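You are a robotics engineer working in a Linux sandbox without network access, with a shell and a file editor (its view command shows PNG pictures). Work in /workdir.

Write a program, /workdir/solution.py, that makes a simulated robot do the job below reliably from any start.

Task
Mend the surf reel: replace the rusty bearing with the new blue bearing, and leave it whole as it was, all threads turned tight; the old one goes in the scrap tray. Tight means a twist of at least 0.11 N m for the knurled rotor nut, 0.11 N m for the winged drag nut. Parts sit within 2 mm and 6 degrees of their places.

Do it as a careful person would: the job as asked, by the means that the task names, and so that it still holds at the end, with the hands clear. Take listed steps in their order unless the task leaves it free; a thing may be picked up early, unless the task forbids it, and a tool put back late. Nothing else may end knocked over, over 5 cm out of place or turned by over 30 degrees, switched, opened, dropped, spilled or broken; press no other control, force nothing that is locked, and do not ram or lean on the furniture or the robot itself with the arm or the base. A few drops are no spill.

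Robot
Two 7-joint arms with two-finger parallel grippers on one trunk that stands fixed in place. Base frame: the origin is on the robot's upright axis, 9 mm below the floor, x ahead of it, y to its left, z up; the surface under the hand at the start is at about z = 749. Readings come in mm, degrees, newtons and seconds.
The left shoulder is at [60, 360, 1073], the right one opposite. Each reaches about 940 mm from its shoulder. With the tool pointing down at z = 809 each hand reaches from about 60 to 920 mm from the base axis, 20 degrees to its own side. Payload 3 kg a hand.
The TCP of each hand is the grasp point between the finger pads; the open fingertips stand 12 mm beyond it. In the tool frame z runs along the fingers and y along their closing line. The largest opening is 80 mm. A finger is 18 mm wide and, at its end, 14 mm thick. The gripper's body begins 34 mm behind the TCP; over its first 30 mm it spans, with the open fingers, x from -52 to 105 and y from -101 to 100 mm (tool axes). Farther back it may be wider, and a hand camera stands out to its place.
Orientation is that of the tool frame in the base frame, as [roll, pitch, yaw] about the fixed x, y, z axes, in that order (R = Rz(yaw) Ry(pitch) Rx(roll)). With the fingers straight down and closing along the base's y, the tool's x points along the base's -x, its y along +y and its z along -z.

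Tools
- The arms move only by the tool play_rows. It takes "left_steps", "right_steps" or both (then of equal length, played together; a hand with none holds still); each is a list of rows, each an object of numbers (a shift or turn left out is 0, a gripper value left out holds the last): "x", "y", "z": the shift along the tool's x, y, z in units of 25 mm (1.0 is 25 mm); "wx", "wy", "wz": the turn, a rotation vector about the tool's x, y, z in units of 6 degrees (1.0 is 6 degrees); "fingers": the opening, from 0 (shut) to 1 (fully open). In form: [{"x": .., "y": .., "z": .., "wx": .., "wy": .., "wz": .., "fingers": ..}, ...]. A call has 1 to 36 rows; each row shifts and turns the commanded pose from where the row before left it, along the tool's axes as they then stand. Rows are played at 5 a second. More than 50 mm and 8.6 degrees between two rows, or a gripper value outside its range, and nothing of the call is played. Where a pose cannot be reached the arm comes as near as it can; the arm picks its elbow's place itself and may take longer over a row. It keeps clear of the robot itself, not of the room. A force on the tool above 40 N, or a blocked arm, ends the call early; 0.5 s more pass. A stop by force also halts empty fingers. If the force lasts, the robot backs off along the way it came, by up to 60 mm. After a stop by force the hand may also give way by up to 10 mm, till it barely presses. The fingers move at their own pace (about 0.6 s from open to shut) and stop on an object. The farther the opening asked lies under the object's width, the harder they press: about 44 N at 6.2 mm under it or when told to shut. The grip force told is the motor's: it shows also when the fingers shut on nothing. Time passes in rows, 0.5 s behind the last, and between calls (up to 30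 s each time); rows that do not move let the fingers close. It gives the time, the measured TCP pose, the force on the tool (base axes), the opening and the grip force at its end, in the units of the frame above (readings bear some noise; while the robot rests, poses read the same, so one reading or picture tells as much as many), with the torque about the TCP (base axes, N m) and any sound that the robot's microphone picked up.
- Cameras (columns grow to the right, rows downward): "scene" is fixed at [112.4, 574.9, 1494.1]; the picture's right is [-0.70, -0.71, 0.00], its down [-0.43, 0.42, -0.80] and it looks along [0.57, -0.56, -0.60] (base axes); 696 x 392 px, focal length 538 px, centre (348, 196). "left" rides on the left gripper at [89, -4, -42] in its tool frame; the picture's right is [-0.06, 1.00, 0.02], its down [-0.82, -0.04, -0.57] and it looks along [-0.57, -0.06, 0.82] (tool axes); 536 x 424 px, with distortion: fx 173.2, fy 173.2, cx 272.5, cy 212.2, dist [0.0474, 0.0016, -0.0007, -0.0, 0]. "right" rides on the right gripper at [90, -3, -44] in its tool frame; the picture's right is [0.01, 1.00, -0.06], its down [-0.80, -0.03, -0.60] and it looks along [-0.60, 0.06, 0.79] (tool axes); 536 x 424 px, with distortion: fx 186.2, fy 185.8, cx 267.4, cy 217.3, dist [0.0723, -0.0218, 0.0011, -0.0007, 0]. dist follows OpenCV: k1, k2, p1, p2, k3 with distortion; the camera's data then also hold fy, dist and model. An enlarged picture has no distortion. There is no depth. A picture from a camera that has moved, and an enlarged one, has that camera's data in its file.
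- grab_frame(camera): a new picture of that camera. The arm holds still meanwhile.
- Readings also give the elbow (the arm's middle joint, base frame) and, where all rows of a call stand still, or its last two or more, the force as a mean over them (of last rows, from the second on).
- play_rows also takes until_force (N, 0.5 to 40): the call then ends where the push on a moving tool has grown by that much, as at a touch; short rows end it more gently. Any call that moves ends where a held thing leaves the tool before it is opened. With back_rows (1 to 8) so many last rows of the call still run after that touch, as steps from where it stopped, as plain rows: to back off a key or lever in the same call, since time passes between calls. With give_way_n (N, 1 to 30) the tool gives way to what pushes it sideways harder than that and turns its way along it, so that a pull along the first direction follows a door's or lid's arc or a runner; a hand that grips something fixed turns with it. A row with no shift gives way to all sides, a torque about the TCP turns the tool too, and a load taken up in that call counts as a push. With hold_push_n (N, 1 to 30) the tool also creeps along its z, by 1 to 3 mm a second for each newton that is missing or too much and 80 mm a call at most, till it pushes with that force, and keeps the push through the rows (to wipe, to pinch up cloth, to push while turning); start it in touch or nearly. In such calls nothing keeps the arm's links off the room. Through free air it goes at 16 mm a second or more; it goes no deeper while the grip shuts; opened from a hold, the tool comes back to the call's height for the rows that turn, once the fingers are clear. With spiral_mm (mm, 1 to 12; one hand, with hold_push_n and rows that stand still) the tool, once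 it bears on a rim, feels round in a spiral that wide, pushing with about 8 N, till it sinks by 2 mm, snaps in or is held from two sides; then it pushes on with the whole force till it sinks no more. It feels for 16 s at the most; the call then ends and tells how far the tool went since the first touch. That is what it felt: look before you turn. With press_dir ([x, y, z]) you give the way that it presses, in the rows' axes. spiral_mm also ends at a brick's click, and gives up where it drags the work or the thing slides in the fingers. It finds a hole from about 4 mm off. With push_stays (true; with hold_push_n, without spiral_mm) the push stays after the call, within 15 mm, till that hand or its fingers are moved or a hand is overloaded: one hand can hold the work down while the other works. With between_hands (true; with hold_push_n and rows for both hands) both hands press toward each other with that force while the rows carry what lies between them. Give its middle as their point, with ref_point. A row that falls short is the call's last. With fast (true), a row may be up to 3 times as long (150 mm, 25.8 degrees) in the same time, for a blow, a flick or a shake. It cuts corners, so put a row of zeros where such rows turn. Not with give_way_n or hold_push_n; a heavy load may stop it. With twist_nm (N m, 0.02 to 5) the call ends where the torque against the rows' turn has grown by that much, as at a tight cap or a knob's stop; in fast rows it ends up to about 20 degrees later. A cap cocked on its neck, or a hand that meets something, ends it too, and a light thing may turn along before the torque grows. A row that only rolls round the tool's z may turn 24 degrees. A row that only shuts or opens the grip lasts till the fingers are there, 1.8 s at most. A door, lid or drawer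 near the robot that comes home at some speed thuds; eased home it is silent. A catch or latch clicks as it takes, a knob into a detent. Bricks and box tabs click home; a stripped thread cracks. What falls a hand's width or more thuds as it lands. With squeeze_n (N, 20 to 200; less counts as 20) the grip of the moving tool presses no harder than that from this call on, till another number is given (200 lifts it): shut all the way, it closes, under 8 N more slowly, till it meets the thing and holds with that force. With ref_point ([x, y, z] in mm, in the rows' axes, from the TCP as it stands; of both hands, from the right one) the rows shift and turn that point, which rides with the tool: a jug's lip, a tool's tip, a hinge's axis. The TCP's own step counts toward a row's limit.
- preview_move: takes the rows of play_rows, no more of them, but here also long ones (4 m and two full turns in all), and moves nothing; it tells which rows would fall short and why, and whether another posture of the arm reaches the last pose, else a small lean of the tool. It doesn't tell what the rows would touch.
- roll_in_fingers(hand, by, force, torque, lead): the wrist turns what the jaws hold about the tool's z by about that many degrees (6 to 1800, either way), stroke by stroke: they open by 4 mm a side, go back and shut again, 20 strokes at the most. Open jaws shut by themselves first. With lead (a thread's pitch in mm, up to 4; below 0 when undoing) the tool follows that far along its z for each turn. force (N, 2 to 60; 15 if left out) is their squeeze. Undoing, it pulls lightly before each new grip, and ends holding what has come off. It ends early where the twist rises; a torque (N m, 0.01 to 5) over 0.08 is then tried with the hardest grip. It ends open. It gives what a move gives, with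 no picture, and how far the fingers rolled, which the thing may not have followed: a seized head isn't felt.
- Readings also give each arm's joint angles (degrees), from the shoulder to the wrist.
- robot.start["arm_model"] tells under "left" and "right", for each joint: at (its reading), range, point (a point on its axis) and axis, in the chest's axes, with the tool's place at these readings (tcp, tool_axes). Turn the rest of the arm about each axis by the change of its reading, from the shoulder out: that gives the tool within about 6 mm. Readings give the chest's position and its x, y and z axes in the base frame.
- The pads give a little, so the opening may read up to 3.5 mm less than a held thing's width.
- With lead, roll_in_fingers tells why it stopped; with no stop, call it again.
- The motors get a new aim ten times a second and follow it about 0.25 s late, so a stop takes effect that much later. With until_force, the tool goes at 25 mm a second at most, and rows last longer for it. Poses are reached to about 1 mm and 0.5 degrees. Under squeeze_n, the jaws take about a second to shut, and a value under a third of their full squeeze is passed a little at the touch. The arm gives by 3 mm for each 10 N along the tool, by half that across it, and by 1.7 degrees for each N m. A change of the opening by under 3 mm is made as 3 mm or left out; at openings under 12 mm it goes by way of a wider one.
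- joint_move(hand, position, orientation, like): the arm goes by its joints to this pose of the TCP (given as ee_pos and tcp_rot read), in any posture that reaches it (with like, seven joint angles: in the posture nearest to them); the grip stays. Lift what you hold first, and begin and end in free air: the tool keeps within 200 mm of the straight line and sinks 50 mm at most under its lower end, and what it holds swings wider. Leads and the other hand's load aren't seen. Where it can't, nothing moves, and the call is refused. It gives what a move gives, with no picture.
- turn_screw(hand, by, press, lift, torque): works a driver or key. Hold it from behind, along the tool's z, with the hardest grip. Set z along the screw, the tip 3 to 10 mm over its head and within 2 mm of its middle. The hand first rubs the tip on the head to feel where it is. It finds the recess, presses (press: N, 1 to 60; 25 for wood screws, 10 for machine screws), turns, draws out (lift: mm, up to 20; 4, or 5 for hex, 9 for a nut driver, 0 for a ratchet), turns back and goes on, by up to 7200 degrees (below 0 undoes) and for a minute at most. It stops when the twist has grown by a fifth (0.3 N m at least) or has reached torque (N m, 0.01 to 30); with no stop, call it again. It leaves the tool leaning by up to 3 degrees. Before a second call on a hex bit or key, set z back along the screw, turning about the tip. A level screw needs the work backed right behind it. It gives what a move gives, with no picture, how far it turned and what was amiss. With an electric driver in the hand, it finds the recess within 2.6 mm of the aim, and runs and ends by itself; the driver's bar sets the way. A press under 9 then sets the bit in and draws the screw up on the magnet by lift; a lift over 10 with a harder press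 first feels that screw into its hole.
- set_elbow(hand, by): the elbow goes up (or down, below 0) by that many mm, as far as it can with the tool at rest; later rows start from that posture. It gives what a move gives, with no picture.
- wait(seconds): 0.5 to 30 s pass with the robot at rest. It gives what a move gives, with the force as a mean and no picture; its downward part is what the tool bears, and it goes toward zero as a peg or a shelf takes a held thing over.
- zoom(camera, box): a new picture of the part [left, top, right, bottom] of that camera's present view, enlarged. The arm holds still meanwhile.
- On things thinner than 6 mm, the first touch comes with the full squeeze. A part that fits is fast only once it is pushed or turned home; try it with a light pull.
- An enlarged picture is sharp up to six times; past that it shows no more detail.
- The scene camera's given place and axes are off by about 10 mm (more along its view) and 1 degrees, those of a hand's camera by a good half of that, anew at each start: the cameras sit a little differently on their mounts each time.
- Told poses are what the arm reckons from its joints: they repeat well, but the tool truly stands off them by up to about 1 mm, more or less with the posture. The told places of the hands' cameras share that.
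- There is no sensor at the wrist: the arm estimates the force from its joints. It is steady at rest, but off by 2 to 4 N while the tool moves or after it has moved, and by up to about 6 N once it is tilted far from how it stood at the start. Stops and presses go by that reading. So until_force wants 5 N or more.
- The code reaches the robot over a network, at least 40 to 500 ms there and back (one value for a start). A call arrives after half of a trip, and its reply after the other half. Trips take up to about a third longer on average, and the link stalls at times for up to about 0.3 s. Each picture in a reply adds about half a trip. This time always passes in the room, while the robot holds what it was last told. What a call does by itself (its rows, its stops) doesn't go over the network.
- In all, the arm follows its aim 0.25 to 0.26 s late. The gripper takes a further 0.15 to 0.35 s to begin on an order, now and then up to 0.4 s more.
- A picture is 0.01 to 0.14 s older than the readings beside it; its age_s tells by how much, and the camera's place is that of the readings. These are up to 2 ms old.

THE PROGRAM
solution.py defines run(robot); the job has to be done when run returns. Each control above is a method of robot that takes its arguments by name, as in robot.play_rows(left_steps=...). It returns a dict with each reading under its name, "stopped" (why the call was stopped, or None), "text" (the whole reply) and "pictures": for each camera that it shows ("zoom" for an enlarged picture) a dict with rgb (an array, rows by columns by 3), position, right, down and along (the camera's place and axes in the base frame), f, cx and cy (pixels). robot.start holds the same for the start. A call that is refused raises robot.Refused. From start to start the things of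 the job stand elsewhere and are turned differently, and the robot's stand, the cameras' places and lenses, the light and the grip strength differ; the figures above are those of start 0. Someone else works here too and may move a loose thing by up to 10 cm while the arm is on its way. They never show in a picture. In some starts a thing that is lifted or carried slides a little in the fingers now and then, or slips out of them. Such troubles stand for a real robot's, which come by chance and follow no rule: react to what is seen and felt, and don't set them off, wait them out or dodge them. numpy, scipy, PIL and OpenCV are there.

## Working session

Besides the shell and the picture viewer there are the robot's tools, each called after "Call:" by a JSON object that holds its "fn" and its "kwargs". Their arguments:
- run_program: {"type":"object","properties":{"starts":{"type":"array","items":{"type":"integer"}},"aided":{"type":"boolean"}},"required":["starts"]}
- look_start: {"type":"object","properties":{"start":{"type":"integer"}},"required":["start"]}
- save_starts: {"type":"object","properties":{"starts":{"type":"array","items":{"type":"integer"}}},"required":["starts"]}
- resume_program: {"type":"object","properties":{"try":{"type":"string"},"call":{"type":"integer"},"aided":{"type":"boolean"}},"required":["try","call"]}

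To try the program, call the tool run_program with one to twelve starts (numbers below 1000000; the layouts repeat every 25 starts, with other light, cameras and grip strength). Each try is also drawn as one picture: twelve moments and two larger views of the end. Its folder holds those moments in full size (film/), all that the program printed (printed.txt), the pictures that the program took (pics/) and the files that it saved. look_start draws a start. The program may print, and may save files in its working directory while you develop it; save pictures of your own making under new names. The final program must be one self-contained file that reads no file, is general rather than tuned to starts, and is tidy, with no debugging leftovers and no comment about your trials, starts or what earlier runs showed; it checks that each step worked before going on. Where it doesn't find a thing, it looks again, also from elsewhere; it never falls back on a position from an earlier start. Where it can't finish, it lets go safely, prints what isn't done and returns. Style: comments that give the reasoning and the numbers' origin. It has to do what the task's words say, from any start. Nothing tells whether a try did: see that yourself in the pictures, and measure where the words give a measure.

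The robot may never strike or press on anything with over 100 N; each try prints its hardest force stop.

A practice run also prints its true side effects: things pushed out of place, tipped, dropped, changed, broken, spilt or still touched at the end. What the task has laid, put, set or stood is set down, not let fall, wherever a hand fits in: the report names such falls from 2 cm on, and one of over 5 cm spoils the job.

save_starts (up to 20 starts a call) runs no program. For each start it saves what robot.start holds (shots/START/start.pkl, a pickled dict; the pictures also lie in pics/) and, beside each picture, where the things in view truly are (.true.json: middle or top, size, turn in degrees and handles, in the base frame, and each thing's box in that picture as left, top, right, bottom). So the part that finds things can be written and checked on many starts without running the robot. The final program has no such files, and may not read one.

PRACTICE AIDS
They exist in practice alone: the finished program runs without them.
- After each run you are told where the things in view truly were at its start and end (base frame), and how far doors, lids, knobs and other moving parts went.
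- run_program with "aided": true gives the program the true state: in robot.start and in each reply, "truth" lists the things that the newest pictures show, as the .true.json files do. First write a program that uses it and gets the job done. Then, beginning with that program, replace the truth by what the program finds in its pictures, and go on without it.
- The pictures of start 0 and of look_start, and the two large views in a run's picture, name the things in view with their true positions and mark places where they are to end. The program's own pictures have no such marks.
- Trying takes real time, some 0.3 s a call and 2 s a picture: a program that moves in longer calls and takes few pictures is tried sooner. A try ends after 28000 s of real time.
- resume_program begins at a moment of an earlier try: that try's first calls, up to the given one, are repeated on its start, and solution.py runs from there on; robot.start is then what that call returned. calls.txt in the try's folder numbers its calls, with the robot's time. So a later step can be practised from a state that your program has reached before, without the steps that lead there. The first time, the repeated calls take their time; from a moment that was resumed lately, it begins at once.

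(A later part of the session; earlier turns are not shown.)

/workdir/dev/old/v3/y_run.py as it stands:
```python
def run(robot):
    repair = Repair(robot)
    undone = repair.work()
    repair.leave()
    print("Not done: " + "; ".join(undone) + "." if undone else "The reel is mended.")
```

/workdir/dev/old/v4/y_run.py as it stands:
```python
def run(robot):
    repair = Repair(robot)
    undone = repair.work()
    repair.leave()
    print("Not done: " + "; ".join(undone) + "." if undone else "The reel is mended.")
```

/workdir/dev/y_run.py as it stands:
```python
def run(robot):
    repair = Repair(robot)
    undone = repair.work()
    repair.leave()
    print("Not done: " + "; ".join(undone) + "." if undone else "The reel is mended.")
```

```bash
cd /workdir; ls dev; wc -l dev/[a-h]_*.py dev/y_run.py; cat dev/h_job.py
```

```text
a_head.py
b_view.py
base.py
base2.py
c_hand.py
cases.pk
cases.py
cases2.pk
coll.py
coll2.py
coll3.py
crops.py
d_fit.py
dr.sh
e1.py
e10.py
e2.py
e3.py
e4.py
e5.py
e6.py
e7.py
e8.py
e9.py
e_reel.py
ed.py
f_part.py
final.sh
g_bench.py
h_job.py
lib.py
m.sh
mk.sh
mont.py
old
ortho.py
tr.sh
y_run.py
z_log.py
z_trace.py
  105 dev/a_head.py
   45 dev/b_view.py
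  239 dev/c_hand.py
   48 dev/d_fit.py
   96 dev/e_reel.py
  142 dev/f_part.py
  416 dev/g_bench.py
  463 dev/h_job.py
    5 dev/y_run.py
 1559 total
class Repair:
    """The steps on the reel, as its leaflet shows them."""

    def __init__(self, robot):
        self.robot = robot
        self.hands = [Hand(robot, "left"), Hand(robot, "right")]
        # From the top of the shaft down. The palm meets the shaft's top when upright fingertips are 120 mm
        # above the table, so the grips are shallow, and the low retainer is taken with the hand leaning.
        self.drag_nut = Part("drag nut", 156.7, Grip((0, 0, 25.5), 6.2, 30), (2.3, 32.3, 0), Shape(
            (black, 4, 16.7, 0, 4.6), (black, 0, 15.5, 4.6, 18.8, -3.5, 3.5),
            lies=((0, 90), (133, 0), (94, 90), UPSIDE_DOWN)))
        self.spool = Part("spool", 107.8, Grip((0, 0, 51), 54, 70), (20, 55.5, 0), Shape(
            (orange, 25.5, 27.5, 0, 27), (orange, 3.5, 25.5, 24, 27), (teal, 3.5, 24, 27, 45.3),
            (pale, 3.5, 27, 45.3, 49), lies=(UPRIGHT, (93, 0), UPSIDE_DOWN)))
        self.shim = Part("shim", 127, Grip((0, 0, 12.7), 20.5, 30), (2.5, 20.5, 0), Shape((red, 3.5, 10.5, 0, 5)))
        self.gear = Part("clicker gear", 121, Grip((0, 0, 12.8), 14.2, 24), (3, 14.5, 0), Shape(
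            (pale, 3.4, 7.4, 0, 6), ribs=18))
        self.rotor_nut = Part("rotor nut", 106, Grip((0, 0, 21), 19.1, 27), (8, 19.8, 0), Shape(
            (brass, 5.5, 7.5, 0, 4), (brass, 5.5, 10.2, 4, 13), ribs=20, lies=(UPRIGHT, ON_EDGE, UPSIDE_DOWN)))
        self.rotor = Part("rotor", 84, Grip((0, ROTOR_ARM, 59), 7, 16), (45, 9, ROTOR_ARM), Shape(
            (black, 17, 23, 0, 17), (black, 5.5, 23, 17, 22), (black, 23, 33.5, 4, 10, -5, 5),
            (black, 33, 37, 10, 56, -5, 5), (pale, 37.7, 38.7, 53, 56, 0, 40),
            lies=(UPRIGHT, (73, 0), (73, 35), (73, -35), (90, 152), (90, -152), (117, 180))))
        self.retainer = Part("retainer", 91, Grip((-7.7, 0, 14.5), 32.3, 43, -35), (5, 32, 0), Shape(
            (pale, 11.5, 15.9, 0, 10), (pale, 6, 11.5, 8, 10), lies=(UPRIGHT, ON_EDGE, UPSIDE_DOWN)))
        self.old = Part("rusty bearing", 88, Grip((0, 0, 15), 20.7, 32), (5.5, 21, 0), Shape(
            (rusty, 5.3, 10.5, 0, 11)))
        self.new = replace(self.old, name="blue bearing", shape=Shape(
            (pale, 5.5, 6.6, 0, 11), (blue, 6.6, 9.1, 0, 11), (pale, 9.1, 10.6, 0, 11)))
        self.hand = self.bench = None
        self.axis = None  # where the shaft's line meets the table
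        self.slack = None  # how many turns the drag nut is from tight

    def on_axis(self, height):
        return self.axis + height * UP

    @property
    def level(self):
        """Height of the hand's point above the table."""
        return self.hand.place[2] - self.axis[2]

    @property
    def between_arms(self):
        """The yaw at which the fingers pass between the rotor's arms."""
        return self.bench.facing - 90 * self.hand.sign

    def by_arm(self, side):
        """The grip on the rotor's arm to the hand's left (+1) or right (-1)."""
        return replace(self.rotor.grip, foot=(0, -side * ROTOR_ARM, self.rotor.grip.foot[2]))

    def approach(self, height, yaw, lean, point, opening):
        """Bring that point of the hand onto the reel's axis."""
        if not self.bench.travel(self.on_axis(height), yaw, lean, point, opening):
            raise Stuck("the fingers don't get to the reel")
        self.hand.settle(self.on_axis(height))

    # ----- Finding things -----

    def reel_guesses(self):
        """Likely places by the first pictures; after those, by each hand's camera from over its side of the table."""
        pictures = self.robot.start["pictures"]
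        yield from reel_candidates([View(picture) for picture in pictures.values()])
        for hand, aside in product(tuple(self.hands), (0, 250)):
            self.lead_with(hand)
            hand.move(np.array([480.0, hand.sign * aside, 1150.0]), 0.0, 0.0)
            yield from reel_candidates([hand.picture(), View(pictures["scene"])])

    def lead_with(self, hand):
        self.hand, hand.point = hand, TCP
        self.hands.sort(key=lambda each: each is not hand)
        self.hands[1].stand_aside()

    def find_reel(self):
        for foot in self.reel_guesses():
            self.lead_with(min(self.hands, key=lambda hand: np.linalg.norm(foot - hand.shoulder)))
            seen = self.measure_reel(foot + FLANGE_RIM * UP)
            if seen:
                self.axis, self.slack, facing = seen
                self.rotor.grip = self.by_arm(self.hand.sign)
                self.bench = Bench(self.hands, self.axis, facing, [
                    self.drag_nut, self.spool, self.shim, self.gear, self.rotor_nut, self.rotor, self.retainer,
                    self.old, self.new])
                return self.bench.use(self.hand)
        raise Stuck("the reel wasn't found")

    def measure_reel(self, guess):
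        """The reel's foot, the turns that its drag nut is short of tight, and the rotor's direction;
        None if it isn't at the guess."""
        hand = self.hand
        views = []
        # From all round, aslant, near and far: only then do the camera's errors show apart from the reel's place.
        for point, height, yaw, lean in (
                (TCP, 135, 0, 0), (TCP, 135, -90 * hand.sign, 0), (CAMERA, 160, hand.side_yaw(guess), -35),
                (TCP, 135, -180 * hand.sign, 0), (CAMERA, 150, -180 * hand.sign, 0),
                (CAMERA, 260, -180 * hand.sign, 0)):
            hand.point = point
            hand.move(guess + height * UP, yaw, lean)
            views.append(hand.close_up(guess, 50 if views else 70))
            seen, match = spot_flange(views[-1], guess, 35)
            if match < 0.45:  # even against the pale table the flange gives 0.6
                return None
            if len(views) == 1:
                guess = seen
        fix, flange, nut, misfit = calibrate(views, guess)
        if misfit > 0.3:  # mm; true rims fit to a fraction of that
            return None
        hand.fix = fix
        foot = at_height(nut, flange[2] - FLANGE_RIM)
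        slack = float(np.clip(nut[2] - flange[2] - 4.9, 0, THREAD))  # the rims are 4.9 mm apart when tight
        return foot, slack, wrapped(rotor_angle(views, foot + self.rotor.seat * UP))

    def feel_shaft(self):
        """The camera places the reel to a millimetre or so, touch does better: the shut fingers
        rest on the bared shaft, then they pinch it from two sides, which draws the hand onto it."""
        hand, top = self.hand, self.on_axis(SHAFT_TOP)
        self.approach(SHAFT_TOP + 4, self.bench.facing, 0, TIPS, 0)
        if not hand.press(9, top[2] - 4):
            raise Stuck("the shaft isn't where the reel was seen")
        self.axis[2] = hand.place[2] - SHAFT_TOP
        hand.move(top + 3 * UP)
        hand.open(16)
        for yaw in (self.bench.facing, self.between_arms):
            hand.move(self.on_axis(SHAFT_TOP - 12), yaw)
            if hand.grip(6):
                closing = heading(yaw + 90)
                self.axis += closing * (closing @ (hand.place - self.axis))
            hand.open(16)

    def find_things(self):
        self.bench.locate_tray()
        self.bench.locate(self.new)

    def yaw_on_reel(self, part):
        """The hand's yaw for this part: clear of the rotor's arms, and for a nut with room to turn it on."""
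        if part.grip.lean:
            return self.hand.side_yaw(self.axis)
        if part is self.drag_nut:
            return self.hand.yaws(-180, 0)[1]
        if part is self.rotor_nut:
            return self.between_arms + 45
        if part in (self.shim, self.gear):
            return self.between_arms
        if part is self.rotor and abs(wrapped(self.hand.yaw - part.angle)) > 90:
            return self.bench.facing - 180 * self.hand.sign  # it has been picked up by its other arm
        return self.bench.facing

    # ----- The rotor and its nut -----

    def turn_rotor(self, direction, within):
        """Take the rotor, which spins freely, by an arm and turn its bail that way; gives where it then points."""
        hand, foot = self.hand, self.on_axis(self.rotor.seat)
        for _ in range(TRIES + 3):
            error = wrapped(rotor_angle(self.bench.look_round(self.on_axis(140), 48), foot) - direction)
            if abs(error) < within:
                return direction + error
            turn = float(np.clip(-error, -60, 60))  # with the next line, this keeps the wrist within its range
            halfway = wrapped(direction + error + turn / 2 + 30 * hand.sign, 180) - 30 * hand.sign
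            nearer = np.sign(heading(halfway + 90) @ (hand.shoulder - foot))
            if self.bench.pick(self.rotor, foot, halfway - turn / 2, self.by_arm(nearer), 20):
                with suppress(Slipped):
                    hand.move(hand.aim, halfway + turn / 2, turn=4)
                hand.open(self.rotor.grip.opening)
        raise Stuck("the rotor can't be turned")

    def reach_nut(self, yaw, lean, height):
        """Straddle the rotor nut. The point 5 mm off the fingertips' middle puts their lower corner beside it."""
        self.approach(145, yaw, lean, (math.copysign(5, lean), 0, 12), 25)  # from 5 mm over the rotor's arms
        if not self.hand.feel(self.on_axis(height + 2.5)):
            raise Stuck("the fingers don't get down to the rotor nut")

    def nut_stroke(self, start, end, lean, height, **options):
        """Swing back 2.5 mm higher, grip the rotor nut, turn it and let go; True if the twist met its limit."""
        hand, width = self.hand, self.rotor_nut.grip.width
        grip, clear = self.on_axis(height), self.on_axis(height + 2.5)
        for _ in range(TRIES):
            hand.follow([(clear, hand.yaw, lean)] + [(place, start, lean) for place in np.linspace(clear, grip, 4)])
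            if hand.grip(width):
                hand.move(grip, end, lean, **options)
            held, resisted = hand.holds(width), "torque grew" in hand.reply["text"]
            hand.open(25)
            if held:
                return resisted
        raise Stuck("the rotor nut can't be gripped")

    def spin_nut(self, turns):
        """Run the loose rotor nut along its thread, up for positive turns. Upright fingers end 46 mm under
        the shaft's top, where the palm meets it, which is just short of the seated nut. Leaning by 25 degrees
        they get 3 mm down its side, and the rotor's arms leave them a quarter turn."""
        hand, lean, height = self.hand, 25, ROTOR_NUT_TOP - 3
        yaws = [yaw for yaw in self.between_arms + np.sign(turns) * np.arange(-44, 45, 2)
                if hand.reaches(self.on_axis(height + 14), attitude(yaw, lean))]
        if len(yaws) < 2:
            raise Stuck("the rotor nut is out of reach")
        self.turn_rotor(self.bench.facing, within=10)
        self.reach_nut(self.between_arms, lean, height)
        for _ in range(math.ceil(360 * turns / (yaws[-1] - yaws[0]))):
            self.nut_stroke(yaws[0], yaws[-1], lean, height)
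        hand.follow([(self.on_axis(height + 2.5), yaw, lean) for yaw in (hand.yaw, self.between_arms)])

    def wrench_nut(self, way, limits):
        """Loosen (+1) or tighten (-1) the rotor nut, a stroke for each limit on the twist; gives how many met it.
        On 3 mm of knurl the pads may slip at about the twist asked. Leaning by 55 degrees they bear on all of it,
        but then they fit in only opposite the bail, with 9 degrees to spare each way. So the bail is first turned
        60 degrees across the forearm: nearer to its line the wrist locks, and farther is out of reach."""
        hand, lean, height = self.hand, -55, ROTOR_NUT_TOP - 7
        middle = self.turn_rotor(hand.outward(self.axis) + 60 * hand.sign, within=8) - 180 * hand.sign
        self.reach_nut(middle, lean, height)
        return sum(self.nut_stroke(middle - 9 * way, middle + 9 * way, lean, height,
                                   turn=6 if limit == NO_LIMIT else 3, twist_nm=limit) for limit in limits)

    # ----- Taking apart -----

    def take_off(self, part, loosen=None):
        """Take the part off the reel and stand it on the table. `loosen` frees and grips one that can't just be
        picked up. If it slips near the shaft it may have slid back down, so the fingers try there again."""
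        hand, slipped = self.hand, False
        self.bench.survey()
        for _ in range(TRIES):
            try:
                if loosen() if loosen else self.bench.pick(part, self.on_axis(part.seat), self.yaw_on_reel(part)):
                    if self.lift_off(part):
                        return self.bench.set_down(part, hand)
                fallen = slipped and not hand.load
            except Slipped:  # the hand takes up to 100 mm to stop
                slipped, fallen = True, math.dist(hand.place[:2], self.axis[:2]) > 100
            except Stuck:
                if hand.load or not slipped:
                    raise
                fallen = True
            hand.open(part.grip.opening)
            if fallen:
                return self.bench.locate(part)
        raise Stuck(f"the {part.name} won't come off")

    def lift_off(self, part):
        """Draw the gripped part up off the shaft. Where it binds, a twist frees it; pushing it back would wedge it."""
        hand = self.hand
        self.bench.held, hand.load = part, part.grip
        above, yaw, lean = at_height(hand.place, self.axis[2] + SHAFT_TOP + 6), hand.yaw, hand.lean
        for twist in (10, -10) * 3:
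            if hand.move(above, yaw, lean, step=5, until_force=12):
                return True
            hand.move(at_height(above, hand.place[2] + 2), yaw + twist, lean, turn=4)
        hand.move(hand.place)  # stop pulling
        return False

    def regrip_wing(self, yaw, turns, squeeze):
        """Let go of the drag nut, which is so many turns from tight, swing back to the yaw and grip it anew."""
        hand, nut = self.hand, self.drag_nut
        hand.open(42)  # the wing is 31 mm long
        hand.roll(yaw - hand.yaw)
        hand.point = np.array(nut.grip.foot)
        for higher in (0, 1, 2):  # should the fingertips catch the round hub, which ends just under them
            foot = self.on_axis(nut.seat + np.clip(turns, 0, THREAD) + higher)
            hand.move(foot)
            hand.settle(foot, 0.7)
            if hand.grip(nut.grip.width, squeeze):
                return True
            hand.open(nut.grip.opening)
        return False

    def undo_drag_nut(self):
        """Half a turn at a time, rising with the thread, and 0.4 turn past its end for the error in `slack`."""
        hand, nut = self.hand, self.drag_nut
        low, high = hand.yaws(-180, 0)
        foot, free = self.on_axis(nut.seat + min(self.slack, THREAD)), THREAD + 0.4
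        _, wing, _, _ = nut.shape.spot(self.bench.look_round(foot, 50), foot, 3, nut.shape.lies[:1])
        gripped = self.bench.pick(nut, foot, low + wing % 180, squeeze=25)
        while gripped and self.slack < free:
            stroke = high - hand.yaw
            hand.roll(stroke, np.clip(THREAD - self.slack, 0, stroke / 360))
            self.slack += stroke / 360
            gripped = self.slack >= free or self.regrip_wing(low, self.slack, squeeze=25)
        return gripped and hand.grip(nut.grip.width)

    def undo_rotor_nut(self):
        """Once it has run to its thread's end, upright fingers reach it."""
        nut = self.rotor_nut
        self.wrench_nut(+1, 4 * [NO_LIMIT])
        self.spin_nut(THREAD + 0.3)
        return self.bench.pick(nut, self.on_axis(nut.seat + THREAD - 0.6), self.between_arms)

    def ease_rotor(self):
        """Lifted by one arm, the rotor binds on the retainer and takes it along, unless it is twisted meanwhile."""
        yaw, seat = self.turn_rotor(self.bench.facing, within=15), self.rotor.seat
        if not self.bench.pick(self.rotor, self.on_axis(seat), yaw):
            return False
        self.hand.follow([(self.on_axis(seat + rise), yaw + twist, 0)
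                          for rise, twist in ((3, 12), (7, -12), (11, 12), (14, 0))], turn=4)
        return True

    def pull_old_bearing(self):
        """It sits tight and is smooth, so it is twisted to and fro as it is pulled. The leaning fingers stand
        on the neck, which holds its lowest 3 mm; when it is out of that they take it anew, farther down."""
        hand, old = self.hand, self.old
        yaw = hand.side_yaw(self.axis)
        self.approach(PINION_TOP + 15, yaw, -40, CORNER, 28)
        hand.feel(self.on_axis(NECK_TOP + 3))
        if hand.feel(self.on_axis(NECK_TOP - 5), force=6, step=1) or abs(self.level - NECK_TOP) > 2.5:
            raise Stuck("the fingers don't get down to the rusty bearing")
        bottom = self.level + 0.3
        way = 1
        for rise, pull in ((5, 4.0), (34, 8.0)):  # out of the neck, then off the pinion; a mm pulls about 3 N
            hand.open(28)
            hand.move(self.on_axis(bottom), yaw - 20 * way, -40)
            hand.settle(self.on_axis(bottom), 0.5)
            if not hand.grip(old.grip.width):  # after a slip it lies on the pinion's top
                hand.open(28)
                return self.bench.pick(old, self.on_axis(PINION_TOP), self.bench.facing)
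            for _ in range(14):
                hand.move(self.on_axis(self.level + pull), yaw + 20 * way, turn=4)
                way = -way
                if self.level > bottom + rise or not hand.holds(old.grip.width):
                    break
        return hand.holds(old.grip.width)

    # ----- Putting together -----

    def put_on(self, part, rests_at, *or_lower):
        """Fetch the part and lower it down the shaft till it rests; the hand still holds it. One that stops
        early has shifted in the fingers, so it is set down and taken anew. If it slips, the fingers try at
        each height where it may have come to rest before the table is searched."""
        hand = self.hand
        above = self.on_axis(SHAFT_TOP + 3)
        for _ in range(TRIES + 1):
            self.bench.fetch(part, hand)
            yaw = self.yaw_on_reel(part)
            try:
                if self.bench.travel(above, yaw, part.grip.lean):
                    hand.settle(above)
                    if hand.feel(self.on_axis(max(SHAFT_TOP - 6, rests_at - 1.2)), force=6, step=1.5):
                        hand.feel(self.on_axis(rests_at - 1.2))
                if self.level > rests_at + 3:
                    if not self.lift_off(part):
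                        raise Stuck(f"the {part.name} is jammed on the shaft")
                    self.bench.set_down(part, hand)
            except Slipped:
                hand.open(part.grip.opening)
                for height in (rests_at, *or_lower):
                    if self.bench.pick(part, self.on_axis(height), yaw):
                        break
            if hand.load:
                part.place = hand.load = None
                return
        raise Stuck(f"the {part.name} won't go on")

    def refit(self, part):
        self.put_on(part, part.seat)
        self.hand.open(part.grip.opening)

    def fit_new_bearing(self):
        """Twist it onto the pinion as far as the upright hand goes, then push it home with the leaning fingertips,
        one on each side of the shaft. A push fit takes up to 25 N, and the force reading may be 6 N off."""
        hand, new = self.hand, self.new
        self.put_on(new, PINION_TOP, PINION_TOP - 3.5)
        yaw = hand.yaw
        for twist, depth in ((-30, 4.5), (0, 5), (-30, 5.5), (0, 5.5)):
            hand.move(self.on_axis(PINION_TOP - depth), yaw + twist * hand.sign, 0)
        hand.move(self.on_axis(self.level))
        hand.open(new.grip.opening)
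        top = new.seat + new.shape.height
        self.approach(PINION_TOP + 15, hand.side_yaw(self.axis), -40, CORNER, 15.5)  # on mid ring
        if not hand.press(32, self.axis[2] + top - 3) or self.level > top + 1.2:
            raise Stuck("the blue bearing won't go home")
        hand.move((hand.aim + hand.place) / 2)  # ease off by halves: the whole change of force would trip a stop
        hand.move(self.on_axis(top + 0.5), step=3)
        hand.open(28)

    def fit_rotor_nut(self):
        hand, nut = self.hand, self.rotor_nut
        self.put_on(nut, nut.seat + THREAD + 0.5)
        hand.roll(-90, -0.6)  # a quarter turn, pressing lightly, catches the thread
        hand.open(nut.grip.opening)
        for turns in (THREAD + 0.2, 1, 2, 3):  # each stroke loses a degree or two
            self.spin_nut(-turns)
            # The torque reading is noisy, so two strokes must show the twist asked, and a tenth more. The arm
            # recoils by a degree at each such stop; the last strokes therefore go on till the pads slip.
            if self.wrench_nut(-1, 6 * [1.1 * TIGHT] + 3 * [NO_LIMIT]) >= 2:
                return
        raise Stuck("the rotor nut doesn't get tight")

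    def fit_drag_nut(self):
        """Half a turn at a time, and by 15 degrees toward the thread's end. When it is tight its wing prises the
        jaws apart; against 20 N on fingers 18 mm wide that takes about 0.3 N m, well over what is asked."""
        hand, nut = self.hand, self.drag_nut
        self.put_on(nut, nut.seat + THREAD)
        low, high = hand.yaws(-180, 0)
        hand.grip(nut.grip.width, squeeze=20)
        done = 0.0
        while hand.width < nut.grip.width + 1.8:
            if done > (THREAD + 2) * 360:
                raise Stuck("the drag nut doesn't get tight")
            if hand.yaw < low + 1 and not self.regrip_wing(high, THREAD - done / 360, squeeze=20):
                raise Stuck("the drag nut can't be gripped")
            stroke = min(hand.yaw - low, max(15, THREAD * 360 - 15 - done))
            hand.roll(-stroke, -stroke / 360)
            done += stroke
        hand.open(44)

    def check_reel(self):
        """A part that stood proud would raise the spool and the drag nut, so these are measured as at first."""
        self.bench.rise()
        seen = self.measure_reel(self.on_axis(FLANGE_RIM))
        if not seen:
            raise Stuck("the reel doesn't look as it did")
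        foot, slack, facing = seen
        if np.linalg.norm(foot - self.axis) > 1.5 or slack > 0.6 or abs(wrapped(facing - self.bench.facing)) > 6:
            raise Stuck("a part doesn't sit as it did")

    def steps(self):
        return [
            ("find the reel", self.find_reel),
            ("find the blue bearing and the scrap tray", self.find_things),
            ("take off the drag nut", lambda: self.take_off(self.drag_nut, self.undo_drag_nut)),
            ("take off the spool", lambda: self.take_off(self.spool)),
            ("feel the shaft", self.feel_shaft),
            ("take off the shim", lambda: self.take_off(self.shim)),
            ("take off the clicker gear", lambda: self.take_off(self.gear)),
            ("take off the rotor nut", lambda: self.take_off(self.rotor_nut, self.undo_rotor_nut)),
            ("take off the rotor", lambda: self.take_off(self.rotor, self.ease_rotor)),
            ("take off the retainer", lambda: self.take_off(self.retainer)),
            ("take off the rusty bearing", lambda: self.take_off(self.old, self.pull_old_bearing)),
            ("put the rusty bearing in the scrap tray", lambda: self.bench.scrap(self.old)),
            ("fit the blue bearing", self.fit_new_bearing),
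            ("refit the retainer", lambda: self.refit(self.retainer)),
            ("refit the rotor", lambda: self.refit(self.rotor)),
            ("refit and tighten the rotor nut", self.fit_rotor_nut),
            ("turn the rotor back", lambda: self.turn_rotor(self.bench.facing, within=2)),
            ("refit the clicker gear", lambda: self.refit(self.gear)),
            ("refit the shim", lambda: self.refit(self.shim)),
            ("refit the spool", lambda: self.refit(self.spool)),
            ("refit and tighten the drag nut", self.fit_drag_nut),
            ("check the reel", self.check_reel),
            ("check the scrap tray", lambda: self.bench.scrap(self.old)),
        ]

    def work(self):
        """Do the steps in their order; gives the names of those that aren't done."""
        steps = self.steps()
        for n, (name, step) in enumerate(steps):
            try:
                step()
                self.bench.use(self.hand)
            except Exception as trouble:  # whatever it is, the hands must still let go safely
                print(f"Couldn't {name}: {trouble}.")
                return [name for name, _ in steps[n:]]
        return []

    def leave(self):
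        """Set down what a hand still carries, and take the hands clear."""
        hand = self.bench.hand if self.bench else self.hands[0]
        with suppress(Stuck, Slipped):
            if hand.load and hand.place[2] > self.axis[2] + SHAFT_TOP:
                self.bench.set_down(self.bench.held, hand)
        with suppress(Slipped):
            if hand.load:
                hand.feel(at_height(hand.aim, self.axis[2]))
        hand.open(min(hand.width + 8, 80))
        if self.bench:
            hand.feel(at_height(hand.aim, max(hand.aim[2], self.axis[2] + CRUISE + 40)), force=15, step=5)
        hand.stand_aside()
```

```bash
cd /workdir; cat dev/a_head.py dev/b_view.py dev/c_hand.py
```

```text
"""Mend the surf reel: swap its rusty bearing for the blue one and put it together again.

The nearer hand finds the reel and calibrates its own camera on the spool. It takes the parts off the
upright shaft one by one, stands them on bare table, puts the rusty bearing in the scrap tray, presses the
blue one in and refits the rest in reverse. Parts may slip or be moved, so each is looked for anew before
it is picked up. Every grip is checked by the jaws' width, and every seat by the height at which it's felt.

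Units are mm, degrees and newtons. Sizes of the reel are measured on it, by camera and by touch;
those of the hand are from the robot's description. A part's "foot" is the middle of its underside.
"""
import math
from contextlib import suppress
from dataclasses import dataclass, replace
from itertools import product

import cv2
import numpy as np
from scipy.optimize import least_squares
from scipy.spatial.transform import Rotation

UP = np.array([0.0, 0.0, 1.0])
UPRIGHT, ON_EDGE, UPSIDE_DOWN = (0, 0), (90, 0), (180, 0)  # ways to lie: tilt, and spin about the own axis

# Points of the hand, in tool axes.
TCP = np.zeros(3)
TIPS = np.array([0.0, 0.0, 12.0])
CORNER = np.array([-9.0, 0.0, 12.0])  # the fingertips' lowest edge when the camera's side is raised
CAMERA = np.array([89.0, 0.0, -42.0])

TABLE = 745.0  # roughly, as the task gives it; only the first look goes by this

# Heights on the reel, in mm above the table.
NECK_TOP = 91.0
ROTOR_NUT_TOP = 119.0
PINION_TOP = 121.0
FLANGE_RIM = 156.0
SHAFT_TOP = 166.0
CRUISE = 190.0  # clears the whole reel
ROTOR_ARM = 36.0  # from the axis to the middle of either arm
THREAD = 6.0  # both threads are six turns of 1 mm
TIGHT = 0.11  # N m, as the task asks of both nuts
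NO_LIMIT = 5.0  # the highest limit on a twist that the robot takes
TRIES = 4

# Matches of a picture with a shape: a part in plain view gives 0.45 to 0.9, a small one
# on its edge or a half hidden one from 0.2, and other things on the table up to 0.4.
GOOD, FAIR = 0.42, 0.18


class Stuck(Exception):
    """A step failed and trying it again didn't help."""


class Slipped(Exception):
    """The part that was being carried has left the fingers."""


@dataclass(frozen=True)
class Grip:
    foot: tuple  # where the part's foot then is, in tool axes
    width: float  # what the jaws read on it; 0 if that can't be foreseen
    opening: float  # enough to pass over it, not enough to meet its neighbours
    lean: float = 0.0
    rights: bool = False  # whether leaning back stands the fallen part up


@dataclass(eq=False)
class Part:
    name: str
    seat: float  # height of its foot on the reel
    grip: Grip  # for taking it off and putting it on
    waist: tuple  # where else it can be gripped, however it lies: height, width, distance from its axis
    shape: "Shape"
    place: np.ndarray = None  # its foot, as last known, while it is on the table
    angle: float = 0.0  # which way it points there
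    lie: tuple = UPRIGHT

    def placed(self, points):
        """Points given from its middle, where they are on the table."""
        return self.place + self.shape.rest_height(self.lie) * UP + points @ turned(self.angle, *self.lie).T


def wrapped(degrees, period=360):
    return (degrees + period / 2) % period - period / 2


def heading(degrees):
    return np.array([math.cos(math.radians(degrees)), math.sin(math.radians(degrees)), 0.0])


def at_height(place, z):
    return np.array([place[0], place[1], z])


def turned(angle, tilt, spin=0.0):
    """Axes of a thing that is spun about its own axis and tilted toward the direction `angle`."""
    return Rotation.from_euler("ZYZ", [angle, tilt, spin], degrees=True).as_matrix()


def attitude(yaw, lean=0.0):
    """Tool axes for fingers pointing down. At yaw 0 the camera is on the robot's side;
    a positive lean lowers the camera's side, a negative one raises it."""
    return turned(yaw, -lean) @ np.diag([-1.0, 1.0, -1.0])


class View:
    """A picture with its camera, corrected by `fix` (shift in mm, turn in degrees, camera axes).
    `white` is the colour that this camera gives the grey table."""

    def __init__(self, picture, fix=np.zeros(6), white=None):
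        self.picture = picture
        self.rgb = np.asarray(picture["rgb"], np.float32)
        self.white = np.median(self.rgb) if white is None else white
        self.focal = np.array([picture["f"], picture.get("fy") or picture["f"]])
        self.middle = np.array([picture["cx"], picture["cy"]])
        self.correct(fix)

    def correct(self, fix):
        told = np.array([self.picture[k] for k in ("right", "down", "along")], float).T
        self.eye = np.array(self.picture["position"], float) + told @ fix[:3]
        self.axes = told @ Rotation.from_rotvec(fix[3:], degrees=True).as_matrix()

    def project(self, points):
        seen = (np.asarray(points, float) - self.eye) @ self.axes
        depth = np.maximum(seen[..., 2], 1.0)
        x, y = seen[..., 0] / depth, seen[..., 1] / depth
        if self.picture.get("dist") is not None:
            k1, k2, p1, p2, k3 = self.picture["dist"]
            r2 = np.minimum(x * x + y * y, 3.5)  # the polynomial folds back outside the picture
            gain = 1 + r2 * (k1 + r2 * (k2 + r2 * k3))
            x, y = (x * gain + 2 * p1 * x * y + p2 * (r2 + 2 * x * x),
                    y * gain + 2 * p2 * x * y + p1 * (r2 + 2 * y * y))
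        return np.stack([x, y], -1) * self.focal + self.middle

    def colours(self, points, image=None):
        """What the picture (or an image of its size) shows at the points; NaN outside it."""
        image = self.rgb if image is None else image
        pixels = self.project(points).astype(np.float32)
        flat = pixels.reshape(-1, 1, 2)
        values = [cv2.remap(image, flat[i:i + 30000], None, cv2.INTER_LINEAR, borderValue=(np.nan,) * 4)
                  for i in range(0, len(flat), 30000)]  # remap takes under 2**15 rows
        return np.concatenate(values).reshape(pixels.shape[:-1] + image.shape[2:])

    def on_level(self, pixels, z):
        """Where the rays through pixels of an undistorted picture meet the height z."""
        flat = (np.asarray(pixels, float) - self.middle) / self.focal
        rays = np.concatenate([flat, np.ones(flat.shape[:-1] + (1,))], -1) @ self.axes.T
        return self.eye + rays * ((z - self.eye[2]) / rays[..., 2])[..., None]


class Hand:
    """One arm with its camera. A pose is a yaw, a lean and the place of `point`, which rides with the tool."""

    def __init__(self, robot, side):
        self.robot, self.side = robot, side
        self.sign = 1 if side == "left" else -1  # the right arm's yaws mirror the left's
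        self.reply = robot.start
        self.point = TCP
        self.load = None  # the grip in which it carries a part
        self.fix, self.white = np.zeros(6), None  # see View
        self.shoulder = np.array([60.0, self.sign * 360.0, 1073.0])
        self.yaw = self.lean = 0.0
        self.resync()
        self.first_picture = robot.start["pictures"][side]
        self.first_pose = self.tcp, self.axes

    def read(self, name):
        return np.array(self.reply[f"{self.side}_{name}"], float)

    @property
    def tcp(self):
        return self.read("ee_pos")

    @property
    def axes(self):
        return Rotation.from_euler("xyz", self.read("tcp_rot"), degrees=True).as_matrix()

    @property
    def place(self):
        return self.tcp + self.axes @ self.point

    @property
    def aim(self):
        return self.sent_tcp + self.sent_axes @ self.point - self.nudge

    @property
    def width(self):
        return float(self.read("width"))

    def resync(self):
        """Rows are relative to the commanded pose, which after a stop is where the tool stands."""
        self.sent_tcp, self.sent_axes, self.nudge = self.tcp, self.axes, np.zeros(3)
        closing = self.sent_axes[:, 1]
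        yaw = self.yaw + wrapped(math.degrees(math.atan2(-closing[0], closing[1])) - self.yaw)
        tipped = attitude(yaw).T @ self.sent_axes
        lean = math.degrees(math.atan2(-tipped[0, 2], tipped[2, 2]))
        if math.hypot(yaw - self.yaw, lean - self.lean) > 1:
            self.yaw, self.lean = yaw, lean

    def drop_drift(self):
        """In free air the tool stands where it was sent. If it doesn't, the reckoning of that has gone astray."""
        if np.linalg.norm(self.tcp - self.sent_tcp) > 1.8:
            self.rest()
            self.resync()

    def reaches(self, tcp, axes):
        """Whether the pose is in reach with the elbow still bent; a straight arm flips its posture.
        By the arm model the wrist is 207 mm behind the TCP and 88 mm aside, 719 mm from the shoulder at most."""
        to_wrist = tcp - 207 * axes[:, 2] - self.shoulder
        along = to_wrist @ axes[:, 2]
        across = np.linalg.norm(to_wrist - along * axes[:, 2]) - 88
        return 250 < math.hypot(along, across) < 712

    def towards(self, tcp):
        """The nearest place that the upright hand reaches, on the level line from the shoulder."""
        for share in 1 + np.array(sorted(range(-35, 60), key=abs)) / 50:
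            drawn = self.shoulder + (tcp - self.shoulder) * (share, share, 1)
            if self.reaches(drawn, attitude(0)):
                return drawn
        return tcp

    def outward(self, place):
        x, y, _ = place - self.shoulder
        return math.degrees(math.atan2(y, x))

    def side_yaw(self, place):
        """The yaw for a raised camera: fingers 75 degrees across the forearm, since in line with it the wrist locks."""
        return self.outward(place) - self.sign * 105

    def yaws(self, first, second):
        """Two yaws given for the left arm as this arm's, the lower first."""
        return sorted((self.sign * first, self.sign * second))

    def play(self, rows, **options):
        """False where the robot ended the move early."""
        for i in range(0, len(rows), 36):
            self.reply = self.robot.play_rows(**{f"{self.side}_steps": rows[i:i + 36]}, **options)
            short = self.reply["stopped"] or "out of reach" in self.reply["text"]
            slipped = self.load and self.width < self.load.width - 4
            if short or slipped:
                self.resync()
                if slipped:
                    self.load = None
                    raise Slipped
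                return False
        return True

    def row(self, shift, spin):
        """The next row. The robot rounds shifts to 0.1 mm, which would add up if it weren't followed here."""
        shift, spin = np.round(shift, 1), np.round(spin, 2)
        self.sent_tcp = self.sent_tcp + self.sent_axes @ shift
        self.sent_axes = self.sent_axes @ Rotation.from_rotvec(spin, degrees=True).as_matrix()
        return dict(zip(("x", "y", "z", "wx", "wy", "wz"), map(float, (*shift / 25, *spin / 6))))

    def rows_to(self, place, axes):
        shift = self.sent_axes.T @ (place + self.nudge - axes @ self.point - self.sent_tcp)
        spin = Rotation.from_matrix(self.sent_axes.T @ axes).as_rotvec(degrees=True)
        excess = max(np.linalg.norm(shift) / 49, np.linalg.norm(spin) / 8.4)  # over a row's limits
        if excess <= 1:
            return [self.row(shift, spin)]
        return [self.row(shift / excess, spin / excess)] + self.rows_to(place, axes)

    def follow(self, legs, step=40.0, turn=7.5, **options):
        """Move in straight legs (place, yaw, lean), by at most `step` mm and `turn` degrees a row."""
        rows, start = [], np.r_[self.aim, self.yaw, self.lean]
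        for end in map(np.hstack, legs):
            count = max(1, np.linalg.norm((end - start)[:3]) / step, np.linalg.norm((end - start)[3:]) / turn)
            for pose in np.linspace(start, end, math.ceil(count) + 1)[1:]:
                rows += self.rows_to(pose[:3], attitude(*pose[3:]))
            start = end
        self.yaw = (self.yaw + legs[-1][1]) / 2  # so that a stop on the way is read as the right turn
        if not self.play(rows, **options):
            return False
        _, self.yaw, self.lean = legs[-1]
        return True

    def move(self, goal, yaw=None, lean=None, **options):
        leg = goal, self.yaw if yaw is None else yaw, self.lean if lean is None else lean
        return self.follow([leg], **options)

    def stand_aside(self):
        self.point = TCP
        self.move(np.array([380.0, self.sign * 580.0, 1180.0]), 0.0, 0.0)

    @property
    def wound_up(self):
        """Moves close by the shoulder wind its first and third joints toward their ends (164 degrees)."""
        first, _, third = self.read("joint angles")[:3]
        return abs(first) > 130 or abs(third) > 100

    def unwind(self, lowest):
        """Go back to the arm's first posture, high above the table, if the TCP can first be raised over `lowest`."""
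        home = {name: list(map(float, self.robot.start[f"{self.side}_{reading}"])) for name, reading in (
            ("position", "ee_pos"), ("orientation", "tcp_rot"), ("like", "joint angles"))}
        self.point = TCP
        above = self.towards(at_height(self.aim, max(self.aim[2], lowest + 60)))
        if not self.move(above) and self.tcp[2] > lowest - 80:  # the wrist has locked, but it's clear of the reel
            self.move(above, lean=0.0)
        if self.tcp[2] > lowest:
            with suppress(self.robot.Refused):
                self.reply = self.robot.joint_move(hand=self.side, **home)
                self.yaw = 0.0
                self.resync()

    def roll(self, degrees, rise=0.0):
        """Turn the upright hand about its own axis, anticlockwise from above, which may be done in long rows."""
        count = max(1, math.ceil(abs(degrees) / 22))
        rises = np.diff(np.linspace(0, rise, count + 1).round(1))
        self.yaw += degrees / 2
        if not self.play([self.row(-UP * each, -UP * degrees / count) for each in rises]):
            return False
        self.yaw += degrees / 2
        return True

    def feel(self, goal, force=8.0, step=4.0):
        """Go straight up or down to the goal; False if something is in the way.
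        The force reading is noisy, so a stop counts only if it comes again at the same height."""
        yaw, lean = self.yaw, self.lean
        back = math.copysign(3.0, self.aim[2] - goal[2])
        last = math.inf
        for _ in range(6):
            if self.move(goal, yaw, lean, step=step, until_force=force):
                return True
            height = self.place[2]
            if abs(height - last) < 1.5:
                break
            last, step = height, min(step, 2.0)
            self.move(at_height(goal, height + back), yaw, lean)
        return False

    def press(self, force, lowest):
        """Push straight down till the tool bears about that force; False if it sinks to `lowest` instead.
        The arm gives 0.3 mm a newton or more, so steps of that size never overshoot."""
        free = self.read("contact_force")[2]
        for _ in range(25):
            missing = force + free - self.read("contact_force")[2]
            if missing < 2 or self.place[2] < lowest or not self.move(self.aim - 0.3 * missing * UP, step=2):
                break
        return self.place[2] > lowest

    def open(self, opening):
        """Open the jaws and make sure that they have, as they sometimes start late."""
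        self.load = None
        for _ in range(3):
            self.play([{"fingers": opening / 80}])
            if abs(self.width - opening) < 3.2:
                break

    def grip(self, width, squeeze=200):
        self.play([{"fingers": 0.0}], squeeze_n=squeeze)
        if self.width > width + 1:
            self.rest()
        return self.holds(width)

    def holds(self, width):
        return abs(self.width - width) < 2.0

    def settle(self, goal, within=0.5):
        """Joint friction leaves the tool up to a millimetre off its aim. Nudge it there,
        by less than the whole error, which would overshoot, and never so far that it presses."""
        for _ in range(6):
            if np.linalg.norm((goal - self.place) * (1, 1, 0.5)) < within:
                break
            self.nudge = np.clip(self.nudge + 0.7 * (self.aim - self.place), -2, 2)
            self.move(goal)

    def rest(self):
        """The tool creeps on for a moment after a move, and a picture is older than its pose."""
        self.play([{}, {}])

    def picture(self):
        self.rest()
        self.reply = {**self.reply, **self.robot.grab_frame(camera=self.side)}
        return View(self.reply["pictures"][self.side], self.fix)

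    def close_up(self, target, radius):
        """An enlarged picture of the ball round the target."""
        self.rest()
        tcp, axes = self.first_pose
        corners = target + radius * np.vstack([np.eye(3), -np.eye(3)])
        pixels = View(self.first_picture, self.fix).project(tcp + (corners - self.tcp) @ self.axes @ axes.T)
        size = np.array(self.first_picture["rgb"].shape[1::-1])
        half = size / 2 * np.clip(1.1 * (np.ptp(pixels, axis=0) / size).max(), 1 / 6, 0.9)
        middle = np.clip(pixels.mean(0), half, size - half)
        box = [int(v) for v in (*(middle - half), *(middle + half))]
        self.reply = {**self.reply, **self.robot.zoom(camera=self.side, box=box)}
        return View(self.reply["pictures"]["zoom"], self.fix, self.white)
```

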